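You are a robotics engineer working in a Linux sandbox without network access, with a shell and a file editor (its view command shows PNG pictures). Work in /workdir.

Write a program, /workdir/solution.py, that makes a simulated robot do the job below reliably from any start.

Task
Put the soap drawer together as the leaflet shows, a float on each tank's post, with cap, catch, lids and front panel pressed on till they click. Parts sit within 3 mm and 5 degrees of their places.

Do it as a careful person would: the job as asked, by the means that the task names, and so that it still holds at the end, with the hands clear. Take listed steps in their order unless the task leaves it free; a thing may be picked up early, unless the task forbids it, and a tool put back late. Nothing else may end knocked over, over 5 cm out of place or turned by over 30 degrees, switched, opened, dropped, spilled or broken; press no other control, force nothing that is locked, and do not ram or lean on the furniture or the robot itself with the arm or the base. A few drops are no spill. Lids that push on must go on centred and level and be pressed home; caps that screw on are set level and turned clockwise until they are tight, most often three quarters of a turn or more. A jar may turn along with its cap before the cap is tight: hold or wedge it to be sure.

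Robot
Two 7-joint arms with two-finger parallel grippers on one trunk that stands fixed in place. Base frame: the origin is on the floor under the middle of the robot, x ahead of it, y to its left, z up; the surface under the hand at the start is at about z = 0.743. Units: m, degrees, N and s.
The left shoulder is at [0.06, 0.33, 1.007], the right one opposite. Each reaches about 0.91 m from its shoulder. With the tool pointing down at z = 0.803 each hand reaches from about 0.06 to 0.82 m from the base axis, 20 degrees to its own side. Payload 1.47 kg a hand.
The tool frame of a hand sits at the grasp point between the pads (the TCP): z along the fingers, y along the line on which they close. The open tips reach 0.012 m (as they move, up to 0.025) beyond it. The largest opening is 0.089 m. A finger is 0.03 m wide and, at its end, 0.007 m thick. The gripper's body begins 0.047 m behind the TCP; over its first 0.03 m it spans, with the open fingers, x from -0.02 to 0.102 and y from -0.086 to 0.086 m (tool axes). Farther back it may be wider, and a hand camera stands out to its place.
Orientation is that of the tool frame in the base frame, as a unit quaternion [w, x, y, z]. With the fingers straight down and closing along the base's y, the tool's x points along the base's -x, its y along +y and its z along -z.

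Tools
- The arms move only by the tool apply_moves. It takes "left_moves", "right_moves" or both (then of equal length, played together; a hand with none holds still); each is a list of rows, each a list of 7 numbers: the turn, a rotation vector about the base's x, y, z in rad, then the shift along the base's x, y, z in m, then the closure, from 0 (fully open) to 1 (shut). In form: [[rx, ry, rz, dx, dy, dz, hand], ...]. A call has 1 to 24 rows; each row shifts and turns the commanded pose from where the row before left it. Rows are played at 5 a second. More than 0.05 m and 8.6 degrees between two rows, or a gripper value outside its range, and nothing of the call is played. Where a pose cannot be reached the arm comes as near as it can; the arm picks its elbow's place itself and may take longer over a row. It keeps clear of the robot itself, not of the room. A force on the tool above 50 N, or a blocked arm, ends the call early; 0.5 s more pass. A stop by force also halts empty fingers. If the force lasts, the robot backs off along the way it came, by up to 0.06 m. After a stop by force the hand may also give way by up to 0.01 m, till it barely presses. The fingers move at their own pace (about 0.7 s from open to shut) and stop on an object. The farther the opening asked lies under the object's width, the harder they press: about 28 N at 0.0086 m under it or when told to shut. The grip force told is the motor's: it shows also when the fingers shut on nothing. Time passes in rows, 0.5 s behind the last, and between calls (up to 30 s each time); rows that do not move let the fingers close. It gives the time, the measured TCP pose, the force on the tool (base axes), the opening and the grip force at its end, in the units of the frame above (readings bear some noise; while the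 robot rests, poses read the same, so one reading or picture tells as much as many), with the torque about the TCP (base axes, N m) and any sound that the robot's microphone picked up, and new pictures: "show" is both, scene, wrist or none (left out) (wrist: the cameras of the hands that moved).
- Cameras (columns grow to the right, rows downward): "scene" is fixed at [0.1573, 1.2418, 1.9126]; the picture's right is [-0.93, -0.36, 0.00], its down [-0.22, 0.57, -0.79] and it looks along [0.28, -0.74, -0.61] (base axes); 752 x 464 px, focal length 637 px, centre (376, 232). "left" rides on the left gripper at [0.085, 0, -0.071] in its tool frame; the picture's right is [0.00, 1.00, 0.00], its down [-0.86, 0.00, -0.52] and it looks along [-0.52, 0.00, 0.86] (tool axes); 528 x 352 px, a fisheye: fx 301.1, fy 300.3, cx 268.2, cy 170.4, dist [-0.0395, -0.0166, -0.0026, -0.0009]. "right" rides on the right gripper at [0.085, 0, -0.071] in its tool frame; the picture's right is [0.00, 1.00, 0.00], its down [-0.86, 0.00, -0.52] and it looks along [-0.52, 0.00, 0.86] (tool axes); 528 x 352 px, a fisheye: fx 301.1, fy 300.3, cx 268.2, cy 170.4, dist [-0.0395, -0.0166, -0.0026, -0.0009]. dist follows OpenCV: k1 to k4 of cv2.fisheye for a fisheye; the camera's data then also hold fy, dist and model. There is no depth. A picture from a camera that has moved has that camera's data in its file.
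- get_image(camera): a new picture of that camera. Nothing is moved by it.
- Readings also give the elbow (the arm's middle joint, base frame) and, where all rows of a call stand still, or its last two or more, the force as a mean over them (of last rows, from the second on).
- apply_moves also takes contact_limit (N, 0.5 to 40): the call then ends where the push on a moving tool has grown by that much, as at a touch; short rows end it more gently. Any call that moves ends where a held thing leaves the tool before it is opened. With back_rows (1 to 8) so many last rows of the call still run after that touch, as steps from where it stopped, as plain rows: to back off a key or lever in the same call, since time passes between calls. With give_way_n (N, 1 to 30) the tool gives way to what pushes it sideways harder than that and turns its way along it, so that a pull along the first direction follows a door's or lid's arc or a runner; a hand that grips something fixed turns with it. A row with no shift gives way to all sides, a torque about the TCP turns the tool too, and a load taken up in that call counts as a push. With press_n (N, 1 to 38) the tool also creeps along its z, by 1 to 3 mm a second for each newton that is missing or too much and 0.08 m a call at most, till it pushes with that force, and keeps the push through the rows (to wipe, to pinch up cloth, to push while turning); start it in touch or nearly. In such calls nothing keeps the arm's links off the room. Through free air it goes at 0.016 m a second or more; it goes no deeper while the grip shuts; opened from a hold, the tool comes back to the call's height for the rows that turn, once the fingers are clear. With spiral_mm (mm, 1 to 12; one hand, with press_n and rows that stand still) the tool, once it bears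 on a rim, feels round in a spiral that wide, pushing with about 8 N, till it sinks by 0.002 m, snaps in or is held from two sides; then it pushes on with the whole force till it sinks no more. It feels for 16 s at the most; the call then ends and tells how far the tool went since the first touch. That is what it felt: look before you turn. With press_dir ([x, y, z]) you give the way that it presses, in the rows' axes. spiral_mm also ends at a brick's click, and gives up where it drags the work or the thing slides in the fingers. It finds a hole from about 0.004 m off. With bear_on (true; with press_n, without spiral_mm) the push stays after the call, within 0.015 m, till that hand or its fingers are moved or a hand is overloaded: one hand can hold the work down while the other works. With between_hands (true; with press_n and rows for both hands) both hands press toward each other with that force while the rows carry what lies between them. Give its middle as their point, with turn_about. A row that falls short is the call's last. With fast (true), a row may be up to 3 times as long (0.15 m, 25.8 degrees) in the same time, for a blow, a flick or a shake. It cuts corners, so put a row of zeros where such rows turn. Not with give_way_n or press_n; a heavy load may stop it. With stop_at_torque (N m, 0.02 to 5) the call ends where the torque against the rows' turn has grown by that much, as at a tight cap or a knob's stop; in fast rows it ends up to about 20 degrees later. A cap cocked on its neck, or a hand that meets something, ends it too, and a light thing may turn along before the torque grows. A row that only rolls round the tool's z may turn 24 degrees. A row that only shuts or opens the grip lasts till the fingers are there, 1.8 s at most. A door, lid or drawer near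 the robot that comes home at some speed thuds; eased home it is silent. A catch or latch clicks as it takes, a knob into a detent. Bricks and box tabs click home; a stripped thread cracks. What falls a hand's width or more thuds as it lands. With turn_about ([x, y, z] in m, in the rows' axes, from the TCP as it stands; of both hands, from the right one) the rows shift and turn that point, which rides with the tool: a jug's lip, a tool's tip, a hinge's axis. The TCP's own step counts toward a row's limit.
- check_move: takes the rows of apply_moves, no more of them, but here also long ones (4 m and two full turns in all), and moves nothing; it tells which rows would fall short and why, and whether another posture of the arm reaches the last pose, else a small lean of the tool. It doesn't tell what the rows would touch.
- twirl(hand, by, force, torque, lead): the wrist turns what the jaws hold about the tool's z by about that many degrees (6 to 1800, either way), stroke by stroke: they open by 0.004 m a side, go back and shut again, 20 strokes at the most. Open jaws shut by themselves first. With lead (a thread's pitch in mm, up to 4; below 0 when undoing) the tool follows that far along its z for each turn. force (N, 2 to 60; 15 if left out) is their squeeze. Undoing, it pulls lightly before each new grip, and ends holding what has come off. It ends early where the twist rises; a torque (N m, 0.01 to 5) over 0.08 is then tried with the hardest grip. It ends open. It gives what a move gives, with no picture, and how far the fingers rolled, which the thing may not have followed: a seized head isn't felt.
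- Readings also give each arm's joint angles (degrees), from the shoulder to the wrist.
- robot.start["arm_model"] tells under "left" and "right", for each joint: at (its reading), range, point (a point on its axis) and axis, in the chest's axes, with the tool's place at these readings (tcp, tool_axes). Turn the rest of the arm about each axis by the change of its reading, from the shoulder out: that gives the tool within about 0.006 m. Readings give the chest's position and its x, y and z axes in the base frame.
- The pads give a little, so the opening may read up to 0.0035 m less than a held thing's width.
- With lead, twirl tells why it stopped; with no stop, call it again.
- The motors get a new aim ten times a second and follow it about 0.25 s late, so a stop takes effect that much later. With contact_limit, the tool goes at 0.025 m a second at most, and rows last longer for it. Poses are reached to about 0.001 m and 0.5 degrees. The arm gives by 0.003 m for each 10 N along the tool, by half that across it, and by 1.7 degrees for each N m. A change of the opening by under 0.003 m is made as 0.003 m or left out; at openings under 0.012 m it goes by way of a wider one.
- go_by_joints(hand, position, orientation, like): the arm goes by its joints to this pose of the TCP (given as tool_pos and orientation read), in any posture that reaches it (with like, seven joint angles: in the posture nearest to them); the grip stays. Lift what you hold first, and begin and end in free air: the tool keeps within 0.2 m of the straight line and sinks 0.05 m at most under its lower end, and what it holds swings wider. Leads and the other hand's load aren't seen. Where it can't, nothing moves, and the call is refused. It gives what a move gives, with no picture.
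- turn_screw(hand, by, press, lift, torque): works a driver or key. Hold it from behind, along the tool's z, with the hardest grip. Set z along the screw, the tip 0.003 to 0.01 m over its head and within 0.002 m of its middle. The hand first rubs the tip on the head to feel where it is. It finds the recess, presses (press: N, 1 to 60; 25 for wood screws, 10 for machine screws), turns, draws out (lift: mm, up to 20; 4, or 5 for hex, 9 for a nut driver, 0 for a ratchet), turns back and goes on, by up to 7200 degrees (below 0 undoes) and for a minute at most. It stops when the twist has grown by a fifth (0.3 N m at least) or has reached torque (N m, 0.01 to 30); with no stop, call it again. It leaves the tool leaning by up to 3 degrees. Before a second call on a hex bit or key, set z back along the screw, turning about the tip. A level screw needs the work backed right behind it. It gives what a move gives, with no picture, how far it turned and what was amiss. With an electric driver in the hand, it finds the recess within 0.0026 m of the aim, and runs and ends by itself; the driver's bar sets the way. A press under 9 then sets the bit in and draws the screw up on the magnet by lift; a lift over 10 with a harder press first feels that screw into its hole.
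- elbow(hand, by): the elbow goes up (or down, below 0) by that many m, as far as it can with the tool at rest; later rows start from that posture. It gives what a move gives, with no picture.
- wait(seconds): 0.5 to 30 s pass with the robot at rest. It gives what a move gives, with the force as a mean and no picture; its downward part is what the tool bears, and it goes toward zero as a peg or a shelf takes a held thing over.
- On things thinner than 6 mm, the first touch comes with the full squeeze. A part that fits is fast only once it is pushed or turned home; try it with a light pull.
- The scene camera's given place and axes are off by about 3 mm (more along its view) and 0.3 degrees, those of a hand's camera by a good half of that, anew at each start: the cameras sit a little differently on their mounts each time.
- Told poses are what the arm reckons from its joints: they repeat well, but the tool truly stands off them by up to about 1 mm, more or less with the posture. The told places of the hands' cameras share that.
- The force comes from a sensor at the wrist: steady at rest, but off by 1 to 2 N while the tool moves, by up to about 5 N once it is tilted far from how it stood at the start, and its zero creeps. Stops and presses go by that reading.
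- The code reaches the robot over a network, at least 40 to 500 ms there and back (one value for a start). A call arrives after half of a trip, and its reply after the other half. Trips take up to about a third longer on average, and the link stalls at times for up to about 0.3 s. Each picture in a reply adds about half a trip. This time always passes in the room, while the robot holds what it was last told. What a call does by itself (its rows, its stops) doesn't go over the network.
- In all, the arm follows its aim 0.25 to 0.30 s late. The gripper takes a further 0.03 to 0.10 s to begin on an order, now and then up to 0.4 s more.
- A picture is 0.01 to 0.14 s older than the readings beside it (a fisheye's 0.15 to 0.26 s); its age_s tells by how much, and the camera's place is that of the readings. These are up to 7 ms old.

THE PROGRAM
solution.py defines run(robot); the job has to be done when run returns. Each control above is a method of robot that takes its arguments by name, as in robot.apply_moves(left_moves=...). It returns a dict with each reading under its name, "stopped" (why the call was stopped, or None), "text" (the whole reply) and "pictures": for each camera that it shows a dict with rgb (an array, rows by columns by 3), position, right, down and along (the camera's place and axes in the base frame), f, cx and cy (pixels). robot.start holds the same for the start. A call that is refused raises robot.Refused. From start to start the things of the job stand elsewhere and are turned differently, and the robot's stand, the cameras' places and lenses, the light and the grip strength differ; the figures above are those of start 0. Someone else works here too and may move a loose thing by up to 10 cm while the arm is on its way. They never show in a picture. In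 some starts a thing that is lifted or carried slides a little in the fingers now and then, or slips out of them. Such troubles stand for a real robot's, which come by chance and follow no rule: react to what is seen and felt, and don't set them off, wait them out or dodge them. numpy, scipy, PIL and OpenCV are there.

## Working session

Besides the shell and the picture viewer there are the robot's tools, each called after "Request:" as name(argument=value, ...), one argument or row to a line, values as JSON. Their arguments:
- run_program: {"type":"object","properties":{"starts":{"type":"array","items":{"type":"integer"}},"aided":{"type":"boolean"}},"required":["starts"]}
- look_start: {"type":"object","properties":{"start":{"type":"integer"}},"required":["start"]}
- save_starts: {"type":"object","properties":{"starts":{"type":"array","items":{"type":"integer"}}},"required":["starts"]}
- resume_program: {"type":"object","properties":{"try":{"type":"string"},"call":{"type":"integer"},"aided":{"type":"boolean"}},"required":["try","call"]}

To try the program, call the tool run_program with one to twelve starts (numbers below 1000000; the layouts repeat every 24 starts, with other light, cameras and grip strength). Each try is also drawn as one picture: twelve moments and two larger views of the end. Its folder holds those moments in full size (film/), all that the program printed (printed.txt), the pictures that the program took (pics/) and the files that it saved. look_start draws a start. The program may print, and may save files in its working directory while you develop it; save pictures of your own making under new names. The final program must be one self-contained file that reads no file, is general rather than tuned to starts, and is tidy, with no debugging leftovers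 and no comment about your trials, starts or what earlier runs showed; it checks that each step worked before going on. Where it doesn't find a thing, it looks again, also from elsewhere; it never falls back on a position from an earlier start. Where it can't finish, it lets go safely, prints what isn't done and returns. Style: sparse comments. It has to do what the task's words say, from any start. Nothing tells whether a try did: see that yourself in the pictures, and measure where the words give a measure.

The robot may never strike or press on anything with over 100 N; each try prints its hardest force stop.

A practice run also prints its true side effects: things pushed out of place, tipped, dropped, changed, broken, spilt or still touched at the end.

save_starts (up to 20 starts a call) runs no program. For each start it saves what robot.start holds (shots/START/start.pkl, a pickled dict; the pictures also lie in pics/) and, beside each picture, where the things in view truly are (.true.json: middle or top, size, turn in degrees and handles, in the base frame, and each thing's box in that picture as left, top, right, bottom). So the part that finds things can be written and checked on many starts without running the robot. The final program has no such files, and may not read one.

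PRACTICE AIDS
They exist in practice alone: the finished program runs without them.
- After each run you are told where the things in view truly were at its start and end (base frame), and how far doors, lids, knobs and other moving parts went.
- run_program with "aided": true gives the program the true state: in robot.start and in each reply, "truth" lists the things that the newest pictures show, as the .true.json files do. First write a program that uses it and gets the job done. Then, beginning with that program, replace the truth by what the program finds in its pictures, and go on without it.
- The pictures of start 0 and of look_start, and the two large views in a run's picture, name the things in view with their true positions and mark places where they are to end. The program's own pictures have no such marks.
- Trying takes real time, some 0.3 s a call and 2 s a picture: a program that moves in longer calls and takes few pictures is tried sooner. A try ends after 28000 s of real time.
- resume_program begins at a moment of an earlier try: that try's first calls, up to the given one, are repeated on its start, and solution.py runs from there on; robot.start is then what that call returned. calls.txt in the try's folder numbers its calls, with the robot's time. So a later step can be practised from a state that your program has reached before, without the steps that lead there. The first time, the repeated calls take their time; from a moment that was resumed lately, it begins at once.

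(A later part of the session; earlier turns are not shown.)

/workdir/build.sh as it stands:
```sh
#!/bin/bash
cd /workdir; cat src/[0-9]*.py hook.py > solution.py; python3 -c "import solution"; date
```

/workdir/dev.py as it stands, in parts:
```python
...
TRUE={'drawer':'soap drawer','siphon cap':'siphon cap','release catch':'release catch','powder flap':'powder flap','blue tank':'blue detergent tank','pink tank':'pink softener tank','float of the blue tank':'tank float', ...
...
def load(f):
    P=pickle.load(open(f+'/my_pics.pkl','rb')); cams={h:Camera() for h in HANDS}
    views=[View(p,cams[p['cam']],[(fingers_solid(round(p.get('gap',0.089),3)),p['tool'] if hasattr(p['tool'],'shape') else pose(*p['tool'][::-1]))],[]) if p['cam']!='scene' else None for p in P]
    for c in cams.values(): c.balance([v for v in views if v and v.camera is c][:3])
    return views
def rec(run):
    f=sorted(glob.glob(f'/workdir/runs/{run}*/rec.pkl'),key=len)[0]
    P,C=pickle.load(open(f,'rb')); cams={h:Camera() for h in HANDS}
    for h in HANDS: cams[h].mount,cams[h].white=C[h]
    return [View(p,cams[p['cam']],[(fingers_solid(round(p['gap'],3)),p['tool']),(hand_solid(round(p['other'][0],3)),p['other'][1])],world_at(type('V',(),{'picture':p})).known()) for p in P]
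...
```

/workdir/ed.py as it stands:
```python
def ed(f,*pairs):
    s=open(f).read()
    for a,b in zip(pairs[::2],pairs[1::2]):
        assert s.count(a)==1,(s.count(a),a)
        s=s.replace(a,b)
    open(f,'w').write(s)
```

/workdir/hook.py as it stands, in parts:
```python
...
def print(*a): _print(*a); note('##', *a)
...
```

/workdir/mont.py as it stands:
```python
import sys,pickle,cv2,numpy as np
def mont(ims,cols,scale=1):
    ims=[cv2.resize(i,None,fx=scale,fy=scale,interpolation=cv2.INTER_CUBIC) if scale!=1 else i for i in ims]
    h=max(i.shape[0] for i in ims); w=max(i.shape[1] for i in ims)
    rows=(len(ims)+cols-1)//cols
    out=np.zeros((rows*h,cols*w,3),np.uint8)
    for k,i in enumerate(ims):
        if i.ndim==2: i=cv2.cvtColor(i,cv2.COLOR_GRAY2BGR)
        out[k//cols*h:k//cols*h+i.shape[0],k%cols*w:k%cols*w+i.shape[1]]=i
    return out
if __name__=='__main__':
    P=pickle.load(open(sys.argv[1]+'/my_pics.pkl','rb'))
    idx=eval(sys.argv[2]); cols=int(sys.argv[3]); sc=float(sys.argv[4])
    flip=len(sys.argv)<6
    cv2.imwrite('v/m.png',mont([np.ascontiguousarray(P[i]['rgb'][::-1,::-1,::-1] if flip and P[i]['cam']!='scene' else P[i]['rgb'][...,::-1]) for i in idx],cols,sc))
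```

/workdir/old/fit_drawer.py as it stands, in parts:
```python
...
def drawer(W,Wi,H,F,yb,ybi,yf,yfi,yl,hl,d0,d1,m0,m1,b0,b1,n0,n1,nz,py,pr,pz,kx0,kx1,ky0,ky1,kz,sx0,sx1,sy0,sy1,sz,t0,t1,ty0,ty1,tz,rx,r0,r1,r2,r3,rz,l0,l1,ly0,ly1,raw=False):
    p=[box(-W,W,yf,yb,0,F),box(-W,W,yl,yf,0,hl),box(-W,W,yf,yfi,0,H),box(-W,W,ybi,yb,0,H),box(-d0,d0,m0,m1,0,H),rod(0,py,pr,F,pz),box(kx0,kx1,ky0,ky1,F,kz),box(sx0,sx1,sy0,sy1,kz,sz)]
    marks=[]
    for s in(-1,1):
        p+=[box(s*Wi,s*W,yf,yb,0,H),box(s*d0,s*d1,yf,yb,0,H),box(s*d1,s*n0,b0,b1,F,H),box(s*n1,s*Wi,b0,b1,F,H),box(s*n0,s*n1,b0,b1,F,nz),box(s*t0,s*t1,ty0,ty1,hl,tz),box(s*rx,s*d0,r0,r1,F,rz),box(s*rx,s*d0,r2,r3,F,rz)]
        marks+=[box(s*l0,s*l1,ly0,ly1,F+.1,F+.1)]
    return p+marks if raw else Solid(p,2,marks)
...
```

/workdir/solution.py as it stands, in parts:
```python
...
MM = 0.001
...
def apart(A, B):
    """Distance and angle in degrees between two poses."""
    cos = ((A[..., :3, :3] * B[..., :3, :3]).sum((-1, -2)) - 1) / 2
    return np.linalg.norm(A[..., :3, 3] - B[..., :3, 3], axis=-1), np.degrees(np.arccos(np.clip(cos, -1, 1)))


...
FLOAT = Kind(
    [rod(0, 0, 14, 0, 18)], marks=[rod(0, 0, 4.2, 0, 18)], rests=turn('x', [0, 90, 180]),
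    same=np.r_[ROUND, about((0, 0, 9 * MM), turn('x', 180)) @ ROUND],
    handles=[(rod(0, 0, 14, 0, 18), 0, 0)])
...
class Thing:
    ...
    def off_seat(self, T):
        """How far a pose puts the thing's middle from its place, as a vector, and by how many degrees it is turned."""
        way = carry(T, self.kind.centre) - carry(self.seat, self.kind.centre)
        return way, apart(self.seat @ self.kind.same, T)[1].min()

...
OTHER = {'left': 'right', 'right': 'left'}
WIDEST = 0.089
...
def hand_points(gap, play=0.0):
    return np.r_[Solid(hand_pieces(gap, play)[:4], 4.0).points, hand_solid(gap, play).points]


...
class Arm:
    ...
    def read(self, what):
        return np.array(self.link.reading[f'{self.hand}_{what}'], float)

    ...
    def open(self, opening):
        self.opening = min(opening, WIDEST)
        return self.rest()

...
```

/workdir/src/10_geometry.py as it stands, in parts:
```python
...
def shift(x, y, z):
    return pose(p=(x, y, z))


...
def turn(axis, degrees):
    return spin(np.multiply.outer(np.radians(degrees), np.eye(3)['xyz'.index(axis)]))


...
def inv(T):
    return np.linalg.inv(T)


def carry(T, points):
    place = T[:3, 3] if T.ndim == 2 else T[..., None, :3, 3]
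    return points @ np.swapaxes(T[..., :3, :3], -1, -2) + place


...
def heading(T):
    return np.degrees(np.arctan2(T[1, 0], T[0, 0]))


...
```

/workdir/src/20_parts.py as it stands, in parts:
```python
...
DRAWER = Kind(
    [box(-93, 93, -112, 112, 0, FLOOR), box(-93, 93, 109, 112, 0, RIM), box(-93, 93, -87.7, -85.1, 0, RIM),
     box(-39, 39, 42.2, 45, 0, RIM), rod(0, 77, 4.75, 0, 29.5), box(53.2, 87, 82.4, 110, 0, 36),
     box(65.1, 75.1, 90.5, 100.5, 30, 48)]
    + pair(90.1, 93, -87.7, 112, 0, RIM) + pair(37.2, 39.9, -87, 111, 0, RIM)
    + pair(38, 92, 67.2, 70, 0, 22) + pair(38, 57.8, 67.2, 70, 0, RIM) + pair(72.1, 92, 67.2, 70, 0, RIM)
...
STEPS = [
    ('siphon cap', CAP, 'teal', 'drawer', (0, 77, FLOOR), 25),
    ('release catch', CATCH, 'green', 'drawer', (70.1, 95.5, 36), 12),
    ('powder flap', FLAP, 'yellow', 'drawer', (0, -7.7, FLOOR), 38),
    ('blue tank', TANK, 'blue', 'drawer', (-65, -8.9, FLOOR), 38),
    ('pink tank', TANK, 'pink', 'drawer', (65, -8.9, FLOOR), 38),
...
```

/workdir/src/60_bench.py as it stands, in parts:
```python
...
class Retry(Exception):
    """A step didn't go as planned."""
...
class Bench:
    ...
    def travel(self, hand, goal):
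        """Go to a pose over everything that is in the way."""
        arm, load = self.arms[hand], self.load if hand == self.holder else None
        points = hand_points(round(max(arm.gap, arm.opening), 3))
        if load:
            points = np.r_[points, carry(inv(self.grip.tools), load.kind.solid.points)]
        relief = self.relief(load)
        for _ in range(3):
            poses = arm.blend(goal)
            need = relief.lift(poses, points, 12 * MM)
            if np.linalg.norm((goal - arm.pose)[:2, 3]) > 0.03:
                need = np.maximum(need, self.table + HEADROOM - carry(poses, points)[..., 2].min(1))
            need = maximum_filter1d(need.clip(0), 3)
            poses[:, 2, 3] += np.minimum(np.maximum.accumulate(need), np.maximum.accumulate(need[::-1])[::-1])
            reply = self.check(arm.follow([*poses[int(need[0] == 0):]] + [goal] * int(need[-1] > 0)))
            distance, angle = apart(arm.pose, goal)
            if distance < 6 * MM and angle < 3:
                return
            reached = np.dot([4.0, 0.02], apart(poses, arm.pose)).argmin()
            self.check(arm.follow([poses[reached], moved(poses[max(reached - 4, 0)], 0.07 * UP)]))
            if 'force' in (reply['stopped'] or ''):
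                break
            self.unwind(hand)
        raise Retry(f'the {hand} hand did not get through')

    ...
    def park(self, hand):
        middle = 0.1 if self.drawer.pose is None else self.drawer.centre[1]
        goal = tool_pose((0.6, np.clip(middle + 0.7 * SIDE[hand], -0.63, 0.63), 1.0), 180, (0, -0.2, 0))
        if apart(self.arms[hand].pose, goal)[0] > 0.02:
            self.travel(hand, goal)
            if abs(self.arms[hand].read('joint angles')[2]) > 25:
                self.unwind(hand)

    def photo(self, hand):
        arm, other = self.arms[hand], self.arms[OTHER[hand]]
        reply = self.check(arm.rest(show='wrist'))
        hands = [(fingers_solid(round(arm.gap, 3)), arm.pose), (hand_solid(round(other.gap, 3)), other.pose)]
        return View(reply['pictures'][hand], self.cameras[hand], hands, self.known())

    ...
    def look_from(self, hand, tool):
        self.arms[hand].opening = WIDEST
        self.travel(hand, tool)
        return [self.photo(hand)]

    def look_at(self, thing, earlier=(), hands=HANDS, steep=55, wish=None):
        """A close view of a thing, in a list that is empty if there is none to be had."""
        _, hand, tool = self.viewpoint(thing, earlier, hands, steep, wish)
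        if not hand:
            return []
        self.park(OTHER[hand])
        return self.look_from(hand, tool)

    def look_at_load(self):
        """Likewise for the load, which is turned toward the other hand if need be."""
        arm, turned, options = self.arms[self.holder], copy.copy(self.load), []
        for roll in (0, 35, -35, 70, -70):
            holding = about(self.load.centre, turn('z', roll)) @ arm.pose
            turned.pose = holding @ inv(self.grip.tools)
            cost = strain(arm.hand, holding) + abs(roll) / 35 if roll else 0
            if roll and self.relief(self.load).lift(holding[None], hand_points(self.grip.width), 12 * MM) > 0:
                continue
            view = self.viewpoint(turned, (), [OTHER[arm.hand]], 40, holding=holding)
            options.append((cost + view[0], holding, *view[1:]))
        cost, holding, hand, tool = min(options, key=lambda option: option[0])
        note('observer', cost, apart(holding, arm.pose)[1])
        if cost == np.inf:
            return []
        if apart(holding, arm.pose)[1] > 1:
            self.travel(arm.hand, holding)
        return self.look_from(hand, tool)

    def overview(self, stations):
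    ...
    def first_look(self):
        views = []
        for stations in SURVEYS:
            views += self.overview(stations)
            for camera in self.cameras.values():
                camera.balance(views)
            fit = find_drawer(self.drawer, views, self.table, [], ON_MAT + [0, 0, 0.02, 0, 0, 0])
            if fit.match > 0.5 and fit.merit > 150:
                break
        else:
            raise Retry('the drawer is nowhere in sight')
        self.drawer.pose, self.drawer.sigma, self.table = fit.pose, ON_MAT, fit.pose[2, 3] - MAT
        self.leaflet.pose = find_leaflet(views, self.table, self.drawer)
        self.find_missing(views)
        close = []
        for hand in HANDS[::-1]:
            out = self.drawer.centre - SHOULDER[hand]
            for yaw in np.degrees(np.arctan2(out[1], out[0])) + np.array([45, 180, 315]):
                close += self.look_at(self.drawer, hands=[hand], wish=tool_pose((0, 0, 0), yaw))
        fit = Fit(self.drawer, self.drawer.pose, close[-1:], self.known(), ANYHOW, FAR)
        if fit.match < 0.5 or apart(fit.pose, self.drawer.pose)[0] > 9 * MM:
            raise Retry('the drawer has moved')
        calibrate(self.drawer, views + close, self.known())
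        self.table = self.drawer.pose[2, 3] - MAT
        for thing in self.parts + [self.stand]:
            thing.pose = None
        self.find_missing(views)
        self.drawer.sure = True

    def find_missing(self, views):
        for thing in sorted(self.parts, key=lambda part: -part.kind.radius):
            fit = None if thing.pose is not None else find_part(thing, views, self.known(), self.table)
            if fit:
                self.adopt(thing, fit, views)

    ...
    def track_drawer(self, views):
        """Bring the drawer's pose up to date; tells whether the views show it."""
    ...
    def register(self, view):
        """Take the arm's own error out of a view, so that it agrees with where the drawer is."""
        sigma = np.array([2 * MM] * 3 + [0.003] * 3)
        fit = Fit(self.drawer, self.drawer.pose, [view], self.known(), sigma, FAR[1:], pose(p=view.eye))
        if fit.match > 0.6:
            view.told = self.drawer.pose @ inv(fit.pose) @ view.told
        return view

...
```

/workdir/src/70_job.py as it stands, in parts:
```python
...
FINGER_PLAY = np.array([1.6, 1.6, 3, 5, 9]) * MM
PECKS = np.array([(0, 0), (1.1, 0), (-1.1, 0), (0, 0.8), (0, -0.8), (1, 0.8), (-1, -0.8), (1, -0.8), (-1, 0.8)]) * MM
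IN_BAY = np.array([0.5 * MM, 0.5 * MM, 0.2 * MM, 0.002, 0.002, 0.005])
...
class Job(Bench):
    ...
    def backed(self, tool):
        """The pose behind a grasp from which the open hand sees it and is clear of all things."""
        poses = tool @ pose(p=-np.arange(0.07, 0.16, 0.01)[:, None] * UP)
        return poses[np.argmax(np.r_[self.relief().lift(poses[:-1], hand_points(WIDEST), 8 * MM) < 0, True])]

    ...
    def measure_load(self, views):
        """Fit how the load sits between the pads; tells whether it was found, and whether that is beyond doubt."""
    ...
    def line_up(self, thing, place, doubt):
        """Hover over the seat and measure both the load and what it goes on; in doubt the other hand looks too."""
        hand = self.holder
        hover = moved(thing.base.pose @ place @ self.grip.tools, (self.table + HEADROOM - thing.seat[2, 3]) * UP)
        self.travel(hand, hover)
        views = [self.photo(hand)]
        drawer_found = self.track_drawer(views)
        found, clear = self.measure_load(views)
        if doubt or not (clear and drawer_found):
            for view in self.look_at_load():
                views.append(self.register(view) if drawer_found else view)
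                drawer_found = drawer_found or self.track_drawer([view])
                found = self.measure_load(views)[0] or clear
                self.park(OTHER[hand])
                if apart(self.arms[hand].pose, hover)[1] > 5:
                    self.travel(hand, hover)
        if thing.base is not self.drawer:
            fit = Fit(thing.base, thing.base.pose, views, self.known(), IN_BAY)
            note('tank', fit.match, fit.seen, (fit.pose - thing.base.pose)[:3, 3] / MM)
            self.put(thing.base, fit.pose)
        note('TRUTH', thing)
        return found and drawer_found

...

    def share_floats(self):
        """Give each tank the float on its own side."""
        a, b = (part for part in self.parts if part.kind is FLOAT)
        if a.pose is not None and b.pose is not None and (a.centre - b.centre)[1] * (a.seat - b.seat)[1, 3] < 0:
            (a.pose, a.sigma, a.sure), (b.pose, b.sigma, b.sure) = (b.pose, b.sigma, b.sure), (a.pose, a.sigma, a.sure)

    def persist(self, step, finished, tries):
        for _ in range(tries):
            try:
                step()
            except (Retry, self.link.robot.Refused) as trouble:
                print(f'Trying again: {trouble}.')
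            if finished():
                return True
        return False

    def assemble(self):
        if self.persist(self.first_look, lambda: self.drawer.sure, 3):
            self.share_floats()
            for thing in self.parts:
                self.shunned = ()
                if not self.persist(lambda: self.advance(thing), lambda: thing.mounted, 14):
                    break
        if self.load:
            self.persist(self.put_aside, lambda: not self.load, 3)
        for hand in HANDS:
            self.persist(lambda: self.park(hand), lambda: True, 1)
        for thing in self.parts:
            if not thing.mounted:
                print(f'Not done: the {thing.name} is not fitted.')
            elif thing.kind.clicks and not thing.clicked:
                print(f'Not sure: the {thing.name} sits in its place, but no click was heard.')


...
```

```bash
cd /workdir && python3 - <<'E'
from ed import ed
ed('src/60_bench.py',
'''        """Likewise for the load, which is turned toward the other hand if need be."""''','''        """Views of the load by both hands, or none; it is turned toward the free hand if need be."""''',
'''            self.travel(arm.hand, holding)
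        return self.look_from(hand, tool)
''','''            self.travel(arm.hand, holding)
        return [self.photo(arm.hand), self.look_from(hand, tool)]
''',
'''        return [self.photo(hand)]

    def look_at(''','''        return self.photo(hand)

    def look_at(''',
'''        self.park(OTHER[hand])
        return self.look_from(hand, tool)
''','''        self.park(OTHER[hand])
        return [self.look_from(hand, tool)]
''',
'''        if apart(holding, arm.pose)[1] > 1:
            self.travel(arm.hand, holding)
''','''        self.travel(arm.hand, holding)
''',
'''        points = hand_points(round(max(arm.gap, arm.opening), 3))
''','''        if np.less(apart(arm.pose, goal), (MM, 1)).all() and (load or abs(arm.gap - arm.opening) < 3 * MM):
            return
        points = hand_points(round(max(arm.gap, arm.opening), 3))
''',
'''            self.find_missing(views)
            if wanted.pose is not None:
                return
        raise Retry(f'the {wanted.name} is nowhere in sight')
''','''            self.find_missing(views)
            if all(part.pose is not None for part in self.parts if (part.kind, part.colour) == (wanted.kind, wanted.colour)):
                break
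        if wanted.pose is None:
            raise Retry(f'the {wanted.name} is nowhere in sight')
        if wanted.kind is FLOAT:
            self.share_floats()

    def share_floats(self):
        """Give each tank the float that is nearer to it."""
        a, b = (part for part in self.parts if part.kind is FLOAT)
        if a.pose is None or b.pose is None or a.mounted:
            return
        far = np.array([[np.linalg.norm(part.off_seat(other.pose)[0]) for other in (a, b)] for part in (a, b)])
        if np.linalg.det(far) > 0:
            (a.pose, a.sigma, a.sure), (b.pose, b.sigma, b.sure) = (b.pose, b.sigma, b.sure), (a.pose, a.sigma, a.sure)
''',
'''        self.find_missing(views)
        self.drawer.sure = True
''','''        self.find_missing(views)
        self.share_floats()
        self.drawer.sure = True
''')
s=open('src/70_job.py').read()
a=s.index('    def share_floats('); b=s.index('    def persist(')
s=s[:a]+s[b:]
a=s.index('        if doubt or not (clear'); b=s.index('        if thing.base is not self.drawer')
s=s[:a]+'''        both = self.look_at_load() if doubt or not (clear and drawer_found) else []
        if both:
            if self.track_drawer(both[:1]) or drawer_found:
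                drawer_found = bool(self.register(both[1]))
            else:
                drawer_found = self.track_drawer(both)
            found = self.measure_load(both)[0] or clear
            self.park(OTHER[hand])
            self.travel(hand, hover)
            if apart(both[0].pose, views[0].pose)[1] > 5:
                views = [self.photo(hand)]
                self.track_drawer(views)
            views.append(both[1])
'''+s[b:]
s=s.replace("            self.share_floats()\n","")
s=s.replace('''        self.arms[hand].opening = WIDEST
        self.travel(hand, self.backed(tool))
        views, before = [self.photo(hand)], thing.pose
''','''        views, before = [self.look_from(hand, self.backed(tool))], thing.pose
''')
s=s.replace("PECKS = np.array([(0, 0), (1.1, 0), (-1.1, 0), (0, 0.8), (0, -0.8), (1, 0.8), (-1, -0.8), (1, -0.8), (-1, 0.8)]) * MM",
"PECKS = np.array([(0, 0), (1.1, 0), (-1.1, 0), (0, 0.8), (0, -0.8), (2.2, 0), (-2.2, 0),\n                  (1, 0.8), (-1, -0.8), (1, -0.8), (-1, 0.8)]) * MM")
open('src/70_job.py','w').write(s)
E
./build.sh; python3 -m pyflakes solution.py 2>/dev/null | head; for s in 0 10 7 20 14 23 2 11 16; do echo "== $s: $(grep -c sink runs/010_start$s/log.txt) sinks, $(grep -c spiral runs/010_start$s/log.txt) spirals, SLID $(grep -c SLID runs/010_start$s/log.txt)"; done; grep -v photo runs/010_start0/log.txt | grep -E 'PLAN|sink|spiral|SLID|>|##|press|TRUTH' | cut -c1-130 | head -70
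```

```text
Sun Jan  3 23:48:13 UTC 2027
== 0: 16 sinks, 3 spirals, SLID 2
== 10: 12 sinks, 0 spirals, SLID 4
== 7: 10 sinks, 0 spirals, SLID 1
== 20: 13 sinks, 2 spirals, SLID 4
== 14: 13 sinks, 2 spirals, SLID 1
== 23: 12 sinks, 2 spirals, SLID 3
== 2: 13 sinks, 3 spirals, SLID 2
== 11: 12 sinks, 3 spirals, SLID 1
== 16: 13 sinks, 3 spirals, SLID 1
 23 PLAN siphon cap 4.78 right seat air tilts 8 15 w 23.20
 50 load 1 0.73 -5 0.92 11 25 [0.7 0.8] SLID [0.1 0.1 0 0 1.0 -0.1] [1.2 0.2 -4.1 0 3.0 -0.6]
 53 TRUTH rel [0.4 -0.4 0.5] drawer [0.2 1.4 0.8] yaw -16 tilt 2
 58 sink [0.6 0 22.8] [-0.1 0.4 0.1]
 59 spiral [-0.1 0.6 1.1] [-5.5 2.0 9.6]
 61 sink [-0.3 1.0 1.3] [-0.8 -0.2 1.0]
 62 press 13 [-3.6 0.3 13.7] [0 0.8 0.9]
 63    >  snap
 63 press 22 [-6.5 2.2 24.1] [-0.3 0.5 0.1]
 68 TRUTH rel [0.1 0 0.4] drawer [0.1 1.0 0.7] yaw -17 tilt 0
 72 PLAN release catch 1.56 left seat  tilts 23 23 w 24.00
 82 ## Trying again: the fingers missed the release catch.
 82 PLAN release catch 1.69 left seat  tilts 23 23 w 24.00
 84 ## Trying again: the release catch is not where it was.
 88 PLAN release catch 2.37 left table  tilts 8 8 w 26.00
104 PLAN release catch 0.64 right seat  tilts 8 8 w 26.00
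117 load 1 0.83 6 0.88 20 30 [0.7 0.8] SLID [-0.2 0 0 0 0 0] [-3.1 -0.1 2.8 0.1 2.1 0]
120 TRUTH rel [0.9 0.2 -0.3] drawer [-1.4 -0.7 0.3] yaw 1 tilt 0
125 sink [0.1 -0.3 2.3] [-1.0 0.8 -0.2]
126 press 13 [-2.4 -0.1 13.6] [0.1 -0.3 1.8]
127 press 22 [-5.3 -1.5 23.6] [0.0 -0.4 1.5]
128    >  snap
128 press 30 [-5.3 -1.5 31.2] [0.5 -0.3 -0.1]
133 TRUTH rel [0.0 -0.7 -0.3] drawer [-0.7 -0.2 0.3] yaw 0 tilt 0
133 PLAN powder flap 0.30 right seat  tilts 16 15 w 6.00
148 TRUTH rel [-0.5 -0.4 0.5] drawer [0.1 0.6 0.5] yaw -180 tilt 1
153 sink [0.5 -0.5 36.4] [-1.0 0.1 -0.2]
158 sink [0.6 -0.3 36.5] [-0.9 0.1 0.2]
163 sink [-0.6 1.4 38.1] [-0.7 0.4 0.5]
167 sink [0.3 0.3 36.6] [-1.0 0.1 -0.4]
172 sink [-0.4 -0.4 0.6] [-1.8 -0.1 2.9]
176 TRUTH rel [0.4 0 0.3] drawer [-0.3 0.8 0.6] yaw 179 tilt 0
176 PLAN blue tank 0.26 left seat  tilts 0 0 w 49.00
188 TRUTH rel [0.0 -0.6 -0.1] drawer [0.9 1.3 0.7] yaw 0 tilt 1
193 sink [0.7 0.2 -0.2] [0.3 0.4 1.5]
197 TRUTH rel [-0.5 -0.2 0.3] drawer [1.0 1.7 0.9] yaw -1 tilt 0
197 PLAN pink tank 0.26 right seat  tilts 0 0 w 49.00
200 ## Trying again: the pink tank is not where it was.
204 PLAN pink tank 0.26 right seat  tilts 0 0 w 49.00
215 TRUTH rel [-0.2 -0.8 -0.3] drawer [-0.7 0.1 0.7] yaw -1 tilt 1
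220 sink [-0.2 -0.3 35.2] [-0.7 -0.1 -1.4]
221 spiral [-1.6 1.9 -1.6] [1.7 -4.8 7.1]
223 sink [-2.8 2.6 -1.5] [0.5 -3.3 1.4]
227 TRUTH rel [1.2 0.9 0.3] drawer [-1.1 -0.9 0.6] yaw 0 tilt 0
227 PLAN float of the blue tank 1.56 left seat  tilts 0 0 w 28.00
239 TRUTH rel [-0.8 1.2 -0.7] drawer [0.6 1.0 0.5] yaw 107 tilt 0
244 sink [0.4 -0.1 12.8] [0.0 0.2 0.3]
248 TRUTH rel [-0.4 1.1 -1.3] drawer [0.2 0.7 0.6] yaw 105 tilt 0
248 PLAN float of the pink tank 2.20 right seat  tilts 0 0 w 28.00
260 TRUTH rel [1.1 0.5 0.2] drawer [-0.7 -1.3 0.4] yaw -118 tilt 0
265 sink [0.2 0 12.4] [-1.1 -0.1 -1.4]
269 TRUTH rel [0 0.5 -1.1] drawer [-0.6 -1.1 0.3] yaw -118 tilt 0
269 PLAN blue lid 0.00 right seat  tilts 0 0 w 31.60
280 TRUTH rel [0.6 0.9 -0.3] drawer [-1.2 -0.3 0.2] yaw 0 tilt 0
285 sink [0.3 0.3 1.7] [-1.4 0 -0.1]
286    >  snap
286 press 13 [-2.4 -0.6 13.2] [0.2 -0.1 0.2]
291 TRUTH rel [0.0 0.9 0.2] drawer [-0.9 -0.2 0.2] yaw 1 tilt 0
291 PLAN pink lid 0.85 left seat  tilts 7 8 w 31.60
303 TRUTH rel [0.2 0.7 0.6] drawer [0.2 0.8 0.6] yaw -177 tilt 1
308 sink [0.4 -0.4 1.6] [-0.2 0.8 1.2]
309 press 13 [0.5 -0.2 12.4] [0.3 -0.2 1.2]
310    >  snap
310 press 22 [-2.9 1.9 22.5] [0.2 -0.7 0]
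315 TRUTH rel [-0.1 0.7 0.4] drawer [0.7 0.7 0.7] yaw -179 tilt 0
315 PLAN front panel 1.71 left seat  tilts 16 0 w 20.40
331 TRUTH rel [-0.4 0.4 -1.2] drawer [0.6 0.4 0.8] yaw 0 tilt 0
336 sink [-0.3 -0.4 26.9] [-0.1 0.4 -0.9]
337    > it sank and bears again, or is held from two sides; the comm snap
337 spiral [-0.1 3.5 -1.0] [0.3 3.7 2.1]
```

Request:
run_program(
  starts=[9,21,1,6,8,12,13,15,18,19,22,23],
  aided=true,
)

```text
start 9: the program ran to its end; ended at 727 s after 358 calls; force stops 0; side effects: none; picture: runs/011_start9/film.png
truly, at the start (base frame, m): soap drawer middle [0.695, -0.027, 0.759], turned 168.0 degrees; blue detergent tank middle [0.662, 0.184, 0.761], turned -100.0 degrees; tank float middle [0.727, 0.385, 0.741], turned 96.0 degrees; pink softener tank middle [0.619, -0.204, 0.761], turned -93.0 degrees; tank float middle [0.493, -0.382, 0.741], turned -16.0 degrees; powder flap middle [0.777, -0.417, 0.766], turned -86.0 degrees; blue tank lid middle [0.619, -0.293, 0.743], turned -81.0 degrees; pink tank lid middle [0.704, 0.27, 0.743], turned -110.0 degrees; siphon cap middle [0.749, -0.288, 0.758], turned 81.0 degrees; release catch middle [0.589, 0.303, 0.742], turned 121.0 degrees; drawer front panel middle [0.866, 0.23, 0.767], turned -86.0 degrees
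truly, at the end (base frame, m): soap drawer middle [0.693, -0.027, 0.759], turned 168.0 degrees; blue detergent tank middle [0.757, -0.038, 0.768], turned 168.0 degrees; pink softener tank middle [0.631, -0.01, 0.768], turned 167.0 degrees; powder flap middle [0.695, -0.019, 0.769], turned -12.0 degrees; blue tank lid middle [0.758, -0.032, 0.802], turned -12.0 degrees; pink tank lid middle [0.632, -0.004, 0.802], turned -13.0 degrees; siphon cap middle [0.677, -0.103, 0.765], turned 85.0 degrees; release catch middle [0.605, -0.106, 0.781], turned 168.0 degrees; drawer front panel middle [0.715, 0.07, 0.775], turned 168.0 degrees; slotted rest middle [0.776, -0.417, 0.74], turned -86.0 degrees
Trying again: the blue tank slipped out of the fingers.
Trying again: the fingers missed the front panel.
Trying again: the front panel is not where it was.

start 21: the program ran to its end; ended at 817 s after 414 calls; force stops 0; side effects: none; picture: runs/011_start21/film.png
truly, at the start (base frame, m): soap drawer middle [0.652, 0.207, 0.766], turned -97.0 degrees; blue detergent tank middle [0.507, 0.405, 0.768], turned -88.0 degrees; tank float middle [0.411, 0.554, 0.748], turned 73.0 degrees; pink softener tank middle [0.595, 0.019, 0.768], turned -92.0 degrees; tank float middle [0.499, -0.171, 0.748], turned 48.0 degrees; powder flap middle [0.796, -0.122, 0.773], turned -90.0 degrees; blue tank lid middle [0.662, -0.081, 0.75], turned -91.0 degrees; pink tank lid middle [0.58, 0.5, 0.75], turned -84.0 degrees; siphon cap middle [0.81, 0.049, 0.757], turned -28.0 degrees; release catch middle [0.632, 0.628, 0.749], turned -87.0 degrees; drawer front panel middle [0.72, 0.547, 0.774], turned -103.0 degrees
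truly, at the end (base frame, m): soap drawer middle [0.651, 0.207, 0.766], turned -97.0 degrees; blue detergent tank middle [0.656, 0.272, 0.775], turned -97.0 degrees; pink softener tank middle [0.641, 0.142, 0.775], turned -97.0 degrees; powder flap middle [0.643, 0.207, 0.776], turned -97.0 degrees; blue tank lid middle [0.65, 0.273, 0.809], turned -97.0 degrees; pink tank lid middle [0.635, 0.143, 0.809], turned -97.0 degrees; siphon cap middle [0.727, 0.198, 0.772], turned 77.0 degrees; release catch middle [0.737, 0.126, 0.788], turned -97.0 degrees; drawer front panel middle [0.552, 0.219, 0.782], turned -97.0 degrees; pillar candle middle [0.922, 0.784, 0.799], turned -74.0 degrees

start 1: the program ran to its end; ended at 919 s after 382 calls; force stops 0; side effects: none; picture: runs/011_start1/film.png
truly, at the start (base frame, m): soap drawer middle [0.644, 0.003, 0.774], turned -90.0 degrees; blue detergent tank middle [0.587, 0.177, 0.776], turned -92.0 degrees; tank float middle [0.715, 0.314, 0.756], turned 82.0 degrees; pink softener tank middle [0.55, -0.186, 0.776], turned -93.0 degrees; tank float middle [0.483, -0.388, 0.756], turned -120.0 degrees; powder flap middle [0.647, -0.418, 0.781], turned -107.0 degrees; blue tank lid middle [0.509, -0.286, 0.758], turned -99.0 degrees; pink tank lid middle [0.582, 0.261, 0.758], turned -97.0 degrees; siphon cap middle [0.744, -0.206, 0.766], turned -35.0 degrees; release catch middle [0.65, 0.326, 0.757], turned -95.0 degrees; drawer front panel middle [0.771, 0.262, 0.782], turned -94.0 degrees; slotted rest middle [0.645, -0.417, 0.755], turned -107.0 degrees
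truly, at the end (base frame, m): soap drawer middle [0.644, 0.004, 0.774], turned -90.0 degrees; blue detergent tank middle [0.641, 0.069, 0.783], turned -90.0 degrees; pink softener tank middle [0.641, -0.061, 0.783], turned -90.0 degrees; powder flap middle [0.636, 0.004, 0.784], turned -90.0 degrees; blue tank lid middle [0.635, 0.069, 0.817], turned 90.0 degrees; pink tank lid middle [0.635, -0.061, 0.817], turned -90.0 degrees; siphon cap middle [0.721, 0.004, 0.78], turned 101.0 degrees; release catch middle [0.739, -0.066, 0.796], turned 89.0 degrees; drawer front panel middle [0.544, 0.004, 0.79], turned -90.0 degrees; slotted rest middle [0.646, -0.418, 0.755], turned -108.0 degrees; trinket dish middle [0.953, -0.56, 0.759], turned -106.0 degrees
Trying again: the fingers missed the release catch.
Trying again: the release catch is not where it was.
Trying again: the float of the blue tank slipped out of the fingers.
Trying again: the front panel slipped out of the fingers.

start 6: the program ran to its end; ended at 661 s after 284 calls; force stops 0; side effects: none; picture: runs/011_start6/film.png
truly, at the start (base frame, m): soap drawer middle [0.598, -0.027, 0.76], turned -95.0 degrees; blue detergent tank middle [0.58, 0.165, 0.762], turned -87.0 degrees; tank float middle [0.658, 0.316, 0.742], turned 179.0 degrees; pink softener tank middle [0.505, -0.188, 0.762], turned -109.0 degrees; tank float middle [0.506, -0.381, 0.742], turned 65.0 degrees; powder flap middle [0.712, -0.363, 0.767], turned -128.0 degrees; blue tank lid middle [0.551, -0.317, 0.744], turned -89.0 degrees; pink tank lid middle [0.576, 0.245, 0.744], turned -93.0 degrees; siphon cap middle [0.734, -0.26, 0.751], turned -176.0 degrees; release catch middle [0.678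, 0.372, 0.743], turned -105.0 degrees; drawer front panel middle [0.733, 0.268, 0.768], turned -89.0 degrees
truly, at the end (base frame, m): soap drawer middle [0.595, -0.021, 0.76], turned -93.0 degrees; blue detergent tank middle [0.596, 0.044, 0.769], turned -93.0 degrees; pink softener tank middle [0.589, -0.085, 0.769], turned -93.0 degrees; powder flap middle [0.586, -0.021, 0.77], turned 87.0 degrees; blue tank lid middle [0.59, 0.045, 0.803], turned -93.0 degrees; pink tank lid middle [0.583, -0.085, 0.803], turned -93.0 degrees; siphon cap middle [0.672, -0.025, 0.766], turned -91.0 degrees; release catch middle [0.686, -0.096, 0.782], turned -94.0 degrees; drawer front panel middle [0.495, -0.015, 0.776], turned -93.0 degrees; slotted rest middle [0.711, -0.362, 0.741], turned -128.0 degrees; trinket dish middle [0.922, -0.572, 0.745], turned -104.0 degrees; pillar candle middle [0.967, 0.507, 0.792], turned -80.0 degrees

start 8: the program ran to its end; ended at 637 s after 309 calls; force stops 0; side effects: none; picture: runs/011_start8/film.png
truly, at the start (base frame, m): soap drawer middle [0.637, 0.09, 0.759], turned -83.0 degrees; blue detergent tank middle [0.57, 0.254, 0.761], turned -84.0 degrees; tank float middle [0.448, 0.425, 0.741], turned 9.0 degrees; pink softener tank middle [0.645, -0.108, 0.761], turned -82.0 degrees; tank float middle [0.589, -0.298, 0.741], turned 83.0 degrees; powder flap middle [0.694, -0.296, 0.766], turned -71.0 degrees; blue tank lid middle [0.637, -0.198, 0.743], turned -78.0 degrees; pink tank lid middle [0.606, 0.381, 0.743], turned -90.0 degrees; siphon cap middle [0.845, -0.103, 0.758], turned 89.0 degrees; release catch middle [0.683, 0.501, 0.742], turned -85.0 degrees; drawer front panel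 middle [0.731, 0.372, 0.767], turned -81.0 degrees; slotted rest middle [0.692, -0.297, 0.74], turned -71.0 degrees
truly, at the end (base frame, m): soap drawer middle [0.637, 0.1, 0.759], turned -84.0 degrees; blue detergent tank middle [0.627, 0.164, 0.768], turned -84.0 degrees; pink softener tank middle [0.641, 0.035, 0.768], turned -84.0 degrees; powder flap middle [0.629, 0.099, 0.769], turned 96.0 degrees; blue tank lid middle [0.621, 0.163, 0.802], turned -84.0 degrees; pink tank lid middle [0.635, 0.035, 0.802], turned -84.0 degrees; siphon cap middle [0.713, 0.108, 0.765], turned 72.0 degrees; release catch middle [0.739, 0.04, 0.781], turned 96.0 degrees; drawer front panel middle [0.538, 0.089, 0.775], turned -84.0 degrees; pillar candle middle [0.915, 0.666, 0.792], turned -71.0 degrees; slotted rest middle [0.693, -0.296, 0.74], turned -70.0 degrees
Trying again: the release catch slipped out of the fingers.

start 12: the program ran to its end; ended at 679 s after 312 calls; force stops 0; side effects: none; picture: runs/011_start12/film.png
truly, at the start (base frame, m): soap drawer middle [0.63, 0.11, 0.759], turned -89.0 degrees; blue detergent tank middle [0.594, 0.291, 0.761], turned -94.0 degrees; tank float middle [0.659, 0.482, 0.741], turned 81.0 degrees; pink softener tank middle [0.593, -0.094, 0.761], turned -100.0 degrees; tank float middle [0.498, -0.299, 0.741], turned 54.0 degrees; powder flap middle [0.805, -0.257, 0.766], turned -96.0 degrees; blue tank lid middle [0.583, -0.19, 0.743], turned -86.0 degrees; pink tank lid middle [0.513, 0.376, 0.743], turned -84.0 degrees; siphon cap middle [0.782, -0.118, 0.758], turned 91.0 degrees; release catch middle [0.602, 0.448, 0.742], turned -93.0 degrees; drawer front panel middle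 [0.739, 0.356, 0.767], turned -89.0 degrees
truly, at the end (base frame, m): soap drawer middle [0.63, 0.11, 0.759], turned -89.0 degrees; blue detergent tank middle [0.626, 0.175, 0.768], turned -89.0 degrees; pink softener tank middle [0.628, 0.045, 0.768], turned -89.0 degrees; powder flap middle [0.622, 0.109, 0.769], turned -89.0 degrees; blue tank lid middle [0.62, 0.175, 0.802], turned -89.0 degrees; pink tank lid middle [0.622, 0.045, 0.802], turned -89.0 degrees; siphon cap middle [0.707, 0.111, 0.765], turned 66.0 degrees; release catch middle [0.727, 0.042, 0.781], turned -89.0 degrees; drawer front panel middle [0.53, 0.108, 0.775], turned -89.0 degrees; pillar candle middle [0.964, 0.638, 0.792], turned -77.0 degrees
Trying again: the fingers missed the siphon cap.
Trying again: the siphon cap is not where it was.
Trying again: the blue tank is not where it was.

start 13: the program ran to its end; ended at 615 s after 284 calls; force stops 0; side effects: none; picture: runs/011_start13/film.png
truly, at the start (base frame, m): soap drawer middle [0.647, 0.036, 0.767], turned -32.0 degrees; blue detergent tank middle [0.582, 0.223, 0.769], turned -86.0 degrees; tank float middle [0.489, 0.301, 0.749], turned -95.0 degrees; pink softener tank middle [0.629, -0.166, 0.769], turned -95.0 degrees; tank float middle [0.629, -0.382, 0.749], turned 120.0 degrees; powder flap middle [0.724, -0.369, 0.774], turned -55.0 degrees; blue tank lid middle [0.636, -0.252, 0.751], turned -91.0 degrees; pink tank lid middle [0.6, 0.315, 0.751], turned -76.0 degrees; siphon cap middle [0.789, -0.231, 0.766], turned 128.0 degrees; release catch middle [0.629, 0.383, 0.75], turned -85.0 degrees; drawer front panel middle [0.742, 0.358, 0.775], turned -97.0 degrees
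truly, at the end (base frame, m): soap drawer middle [0.647, 0.037, 0.767], turned -32.0 degrees; blue detergent tank middle [0.59, 0.069, 0.776], turned -32.0 degrees; pink softener tank middle [0.7, 0.0, 0.776], turned -32.0 degrees; powder flap middle [0.643, 0.029, 0.777], turned -32.0 degrees; blue tank lid middle [0.587, 0.064, 0.81], turned -32.0 degrees; pink tank lid middle [0.697, -0.005, 0.81], turned 148.0 degrees; siphon cap middle [0.688, 0.102, 0.773], turned 136.0 degrees; release catch middle [0.757, 0.08, 0.789], turned -32.0 degrees; drawer front panel middle [0.593, -0.048, 0.783], turned -32.0 degrees; slotted rest middle [0.723, -0.37, 0.748], turned -55.0 degrees

start 15: the program ran to its end; ended at 647 s after 339 calls; force stops 0; side effects: none; picture: runs/011_start15/film.png
truly, at the start (base frame, m): soap drawer middle [0.614, 0.058, 0.766], turned -91.0 degrees; blue detergent tank middle [0.581, 0.228, 0.768], turned -93.0 degrees; tank float middle [0.682, 0.435, 0.748], turned 83.0 degrees; pink softener tank middle [0.546, -0.121, 0.768], turned -85.0 degrees; tank float middle [0.449, -0.325, 0.748], turned 69.0 degrees; powder flap middle [0.674, -0.356, 0.773], turned -96.0 degrees; blue tank lid middle [0.579, -0.21, 0.75], turned -94.0 degrees; pink tank lid middle [0.564, 0.336, 0.75], turned -120.0 degrees; siphon cap middle [0.704, -0.213, 0.765], turned 80.0 degrees; release catch middle [0.673, 0.329, 0.749], turned -74.0 degrees; drawer front panel middle [0.772, 0.339, 0.774], turned -112.0 degrees; slotted rest middle [0.672, -0.355, 0.747], turned -96.0 degrees
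truly, at the end (base frame, m): soap drawer middle [0.614, 0.057, 0.766], turned -91.0 degrees; blue detergent tank middle [0.612, 0.122, 0.775], turned -91.0 degrees; pink softener tank middle [0.611, -0.007, 0.775], turned -91.0 degrees; powder flap middle [0.607, 0.057, 0.776], turned 89.0 degrees; blue tank lid middle [0.606, 0.122, 0.809], turned -91.0 degrees; pink tank lid middle [0.605, -0.007, 0.809], turned -91.0 degrees; siphon cap middle [0.691, 0.056, 0.772], turned 143.0 degrees; release catch middle [0.709, -0.014, 0.788], turned -91.0 degrees; drawer front panel middle [0.514, 0.059, 0.782], turned -91.0 degrees; slotted rest middle [0.673, -0.355, 0.747], turned -95.0 degrees; pillar candle middle [0.963, 0.593, 0.798], turned -79.0 degrees
Trying again: the siphon cap slipped out of the fingers.
Trying again: the fingers missed the pink tank.
Trying again: the pink tank is not where it was.

start 18: the program ran to its end; ended at 566 s after 298 calls; force stops 0; side effects: none; picture: runs/011_start18/film.png
truly, at the start (base frame, m): soap drawer middle [0.65, 0.043, 0.762], turned -87.0 degrees; blue detergent tank middle [0.504, 0.223, 0.764], turned -97.0 degrees; tank float middle [0.463, 0.362, 0.744], turned 101.0 degrees; pink softener tank middle [0.64, -0.15, 0.764], turned -72.0 degrees; tank float middle [0.627, -0.334, 0.744], turned -48.0 degrees; powder flap middle [0.822, -0.262, 0.769], turned -121.0 degrees; blue tank lid middle [0.648, -0.237, 0.746], turned -87.0 degrees; pink tank lid middle [0.608, 0.317, 0.746], turned -89.0 degrees; siphon cap middle [0.787, -0.15, 0.753], turned -93.0 degrees; release catch middle [0.653, 0.397, 0.745], turned -35.0 degrees; drawer front panel middle [0.736, 0.376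, 0.77], turned -84.0 degrees
truly, at the end (base frame, m): soap drawer middle [0.649, 0.044, 0.762], turned -87.0 degrees; blue detergent tank middle [0.642, 0.109, 0.771], turned -87.0 degrees; pink softener tank middle [0.65, -0.021, 0.771], turned -87.0 degrees; powder flap middle [0.641, 0.044, 0.772], turned -87.0 degrees; blue tank lid middle [0.636, 0.108, 0.805], turned -87.0 degrees; pink tank lid middle [0.644, -0.022, 0.805], turned 93.0 degrees; siphon cap middle [0.726, 0.048, 0.768], turned 21.0 degrees; release catch middle [0.749, -0.021, 0.784], turned 94.0 degrees; drawer front panel middle [0.55, 0.038, 0.778], turned -87.0 degrees; pillar candle middle [0.959, 0.602, 0.795], turned -75.0 degrees
Trying again: the fingers missed the release catch.
Trying again: the release catch is not where it was.
Trying again: the blue tank has shifted.

start 19: the program ran to its end; ended at 605 s after 291 calls; force stops 0; side effects: none; picture: runs/011_start19/film.png
truly, at the start (base frame, m): soap drawer middle [0.658, 0.107, 0.774], turned -100.0 degrees; blue detergent tank middle [0.556, 0.291, 0.776], turned -64.0 degrees; tank float middle [0.502, 0.506, 0.756], turned 119.0 degrees; pink softener tank middle [0.63, -0.089, 0.776], turned -84.0 degrees; tank float middle [0.613, -0.253, 0.756], turned -57.0 degrees; powder flap middle [0.719, -0.293, 0.781], turned -52.0 degrees; blue tank lid middle [0.729, -0.19, 0.758], turned -87.0 degrees; pink tank lid middle [0.561, 0.398, 0.758], turned -79.0 degrees; siphon cap middle [0.779, -0.082, 0.773], turned 70.0 degrees; release catch middle [0.696, 0.442, 0.757], turned -87.0 degrees; drawer front panel middle [0.751, 0.404, 0.782], turned -92.0 degrees
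truly, at the end (base frame, m): soap drawer middle [0.657, 0.105, 0.774], turned -101.0 degrees; blue detergent tank middle [0.666, 0.169, 0.783], turned -101.0 degrees; pink softener tank middle [0.641, 0.041, 0.783], turned -101.0 degrees; powder flap middle [0.649, 0.106, 0.784], turned 79.0 degrees; blue tank lid middle [0.66, 0.17, 0.817], turned -101.0 degrees; pink tank lid middle [0.635, 0.043, 0.817], turned -101.0 degrees; siphon cap middle [0.733, 0.091, 0.78], turned 39.0 degrees; release catch middle [0.738, 0.018, 0.796], turned -101.0 degrees; drawer front panel middle [0.559, 0.124, 0.79], turned -101.0 degrees; slotted rest middle [0.719, -0.293, 0.755], turned -52.0 degrees; pillar candle middle [0.956, 0.681, 0.806], turned -74.0 degrees
Trying again: the blue lid slipped out of the fingers.

start 22: the program ran to its end; ended at 606 s after 278 calls; force stops 0; side effects: none; picture: runs/011_start22/film.png
truly, at the start (base frame, m): soap drawer middle [0.604, 0.045, 0.764], turned -66.0 degrees; blue detergent tank middle [0.593, 0.214, 0.766], turned -88.0 degrees; tank float middle [0.442, 0.345, 0.746], turned 53.0 degrees; pink softener tank middle [0.571, -0.142, 0.766], turned -90.0 degrees; tank float middle [0.604, -0.359, 0.746], turned 109.0 degrees; powder flap middle [0.68, -0.382, 0.771], turned -105.0 degrees; blue tank lid middle [0.539, -0.268, 0.748], turned -104.0 degrees; pink tank lid middle [0.598, 0.316, 0.748], turned -107.0 degrees; siphon cap middle [0.686, -0.212, 0.756], turned 167.0 degrees; release catch middle [0.589, 0.411, 0.747], turned -41.0 degrees; drawer front panel middle [0.729, 0.318, 0.772], turned -102.0 degrees; slotted rest middle [0.678, -0.381, 0.745], turned -105.0 degrees
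truly, at the end (base frame, m): soap drawer middle [0.609, 0.054, 0.764], turned -64.0 degrees; blue detergent tank middle [0.579, 0.111, 0.773], turned -64.0 degrees; pink softener tank middle [0.635, -0.006, 0.773], turned -64.0 degrees; powder flap middle [0.602, 0.05, 0.774], turned -64.0 degrees; blue tank lid middle [0.573, 0.109, 0.807], turned 116.0 degrees; pink tank lid middle [0.629, -0.008, 0.807], turned -64.0 degrees; siphon cap middle [0.679, 0.087, 0.77], turned -64.0 degrees; release catch middle [0.726, 0.032, 0.786], turned 113.0 degrees; drawer front panel middle [0.519, 0.011, 0.78], turned -64.0 degrees; slotted rest middle [0.679, -0.381, 0.745], turned -104.0 degrees; pillar candle middle [0.941, 0.575, 0.797], turned -76.0 degrees

start 23: the program ran to its end; ended at 730 s after 340 calls; force stops 0; side effects: none; picture: runs/011_start23/film.png
truly, at the start (base frame, m): soap drawer middle [0.579, 0.265, 0.764], turned 76.0 degrees; blue detergent tank middle [0.546, 0.458, 0.766], turned -72.0 degrees; tank float middle [0.571, 0.625, 0.746], turned 88.0 degrees; pink softener tank middle [0.605, 0.068, 0.766], turned -78.0 degrees; tank float middle [0.633, -0.113, 0.746], turned 96.0 degrees; powder flap middle [0.801, -0.083, 0.771], turned -87.0 degrees; blue tank lid middle [0.64, -0.011, 0.748], turned -87.0 degrees; pink tank lid middle [0.519, 0.555, 0.748], turned -88.0 degrees; siphon cap middle [0.762, 0.097, 0.755], turned 13.0 degrees; release catch middle [0.549, 0.671, 0.747], turned -103.0 degrees; drawer front panel middle [0.709, 0.576, 0.747], turned -121.0 degrees
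truly, at the end (base frame, m): soap drawer middle [0.575, 0.268, 0.764], turned 78.0 degrees; blue detergent tank middle [0.563, 0.204, 0.773], turned 78.0 degrees; pink softener tank middle [0.591, 0.331, 0.773], turned 78.0 degrees; powder flap middle [0.583, 0.267, 0.774], turned 78.0 degrees; blue tank lid middle [0.569, 0.203, 0.807], turned 78.0 degrees; pink tank lid middle [0.597, 0.329, 0.807], turned 78.0 degrees; siphon cap middle [0.499, 0.285, 0.77], turned -76.0 degrees; release catch middle [0.496, 0.357, 0.786], turned 77.0 degrees; drawer front panel middle [0.672, 0.247, 0.78], turned 77.0 degrees; pillar candle middle [0.885, 0.852, 0.796], turned -71.0 degrees
```

```bash
cd /workdir && ls runs/011_start8 runs/011_start8/film && cat > chk.py <<'E'
from dev import *
import re
for d in sorted(glob.glob(f'runs/{sys.argv[1]}_start*')):
    P,_=pickle.load(open(d+'/rec.pkl','rb')); out=[]
    places={}
    for name,kind,colour,base,place,way in STEPS: places[name]=np.multiply(place,MM)+places.get(base,0)
    for name,kind,*_ in STEPS:
        res='-'
        for p in P[::-1]:
            tr=p['truth'] or []; dr=[u for u in tr if u['name']=='soap drawer']; c=[u for u in tr if u['name']==TRUE[name]]
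            if not dr or not c: continue
            D=shift(*dr[0]['centre'])@turn('z',heading(p['poses']['drawer']))@shift(*-DRAWER.solid.centre)
            e=min(((carry(inv(D),np.array(u['centre']))-places[name]-kind.solid.centre)*1000 for u in c),key=np.linalg.norm); u=min(c,key=lambda u:np.linalg.norm(carry(inv(D),np.array(u['centre']))-places[name]))
            if kind is FLOAT and np.linalg.norm(e)>100: continue
            res=f"{np.hypot(*e[:2]):.1f},{e[2]:+.1f},{u['tilt']}"; break
        out.append(res)
    log=open(d+'/log.txt').read()
    print(d[9:],' '.join(out),'snaps',log.count('snap'),re.findall('cpu [0-9]+',log))
E
python3 chk.py 011
```

```text
runs/011_start8:
calls.txt
film
film.png
log.txt
pics
printed.txt
rec.pkl
solution.py
trace.pkl

runs/011_start8/film:
00_0s.png
01_36s.png
02_58s.png
03_83s.png
04_124s.png
05_160s.png
06_213s.png
07_265s.png
08_335s.png
09_421s.png
10_519s.png
11_637s.png
start1 0.3,-0.3,0 0.5,+0.5,0 0.3,-0.3,0 0.4,-0.3,0 0.2,-0.3,0 1.2,+1.2,0 1.1,+1.2,0 0.4,-0.3,0 0.2,-0.3,0 0.4,-0.3,0 snaps 5 ['cpu 58']
start12 0.4,-0.3,0 0.4,+0.5,0 0.9,-0.3,0 0.1,-0.3,0 0.3,-0.3,0 1.0,+1.2,0 0.6,+1.2,0 0.2,-0.3,0 0.3,-0.3,0 0.3,-0.3,0 snaps 5 ['cpu 43']
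start13 0.2,-0.3,0 0.7,+0.5,0 1.5,-0.3,0 0.4,-0.3,0 0.5,-0.3,0 0.4,+1.2,0 1.0,+1.2,0 0.2,-0.3,0 0.3,-0.3,0 1.1,-0.3,0 snaps 5 ['cpu 43']
start15 0.2,-0.3,0 0.9,+0.5,0 0.7,-0.3,0 0.1,-0.3,0 1.3,-0.3,0 1.4,+1.2,0 1.7,+1.2,0 0.2,-0.3,0 1.3,-0.3,0 0.5,-0.3,0 snaps 5 ['cpu 42']
start18 0.5,-0.3,0 0.8,+0.5,0 0.5,-0.3,0 0.4,-0.3,0 0.1,-0.3,0 0.8,+1.2,0 0.4,+1.2,0 0.5,-0.3,0 0.6,-0.3,0 0.7,-0.3,0 snaps 5 ['cpu 43']
start19 0.3,-0.3,0 0.7,+0.5,0 0.6,-0.3,0 0.4,-0.3,0 1.5,-0.3,0 0.5,+1.2,0 1.9,+1.2,0 0.5,-0.3,0 1.5,-0.3,0 0.9,-0.3,0 snaps 5 ['cpu 39']
start21 0.5,-0.3,0 0.6,+0.5,0 1.0,-0.3,0 0.3,-0.3,0 0.9,-0.3,0 0.7,+1.2,0 0.8,+1.2,0 0.5,-0.3,0 0.7,-0.3,0 0.3,-0.3,0 snaps 5 ['cpu 42']
start22 1.1,-0.3,0 0.9,+0.5,0 0.6,-0.3,0 1.1,-0.3,0 0.3,-0.3,0 1.0,+1.2,0 0.9,+1.2,0 0.7,-0.3,0 0.6,-0.3,0 0.8,-0.3,0 snaps 5 ['cpu 46']
start23 0.9,-0.3,0 1.5,+0.5,0 0.9,-0.3,0 0.4,-0.3,0 1.3,-0.3,0 0.4,+1.2,0 0.5,+1.2,0 0.5,-0.3,0 1.2,-0.3,0 1.2,-0.3,0 snaps 5 ['cpu 51']
start6 0.1,-0.3,0 0.7,+0.5,0 1.4,-0.3,0 0.5,-0.3,0 0.8,-0.3,0 0.7,+1.2,0 0.4,+1.2,0 0.8,-0.3,0 0.5,-0.3,0 0.8,-0.3,0 snaps 5 ['cpu 41']
start8 0.6,-0.3,0 0.7,+0.5,0 0.4,-0.3,0 0.3,-0.3,0 0.1,-0.3,0 0.4,+1.2,0 1.2,+1.2,0 0.7,-0.3,0 0.6,-0.3,0 0.4,-0.3,0 snaps 5 ['cpu 41']
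start9 1.1,-0.3,0 1.5,+0.5,0 0.6,-0.3,0 0.3,-0.3,0 0.8,-0.3,0 0.5,+1.2,0 0.7,+1.2,0 0.6,-0.3,0 0.6,-0.3,0 0.5,-0.3,0 snaps 5 ['cpu 57']
```

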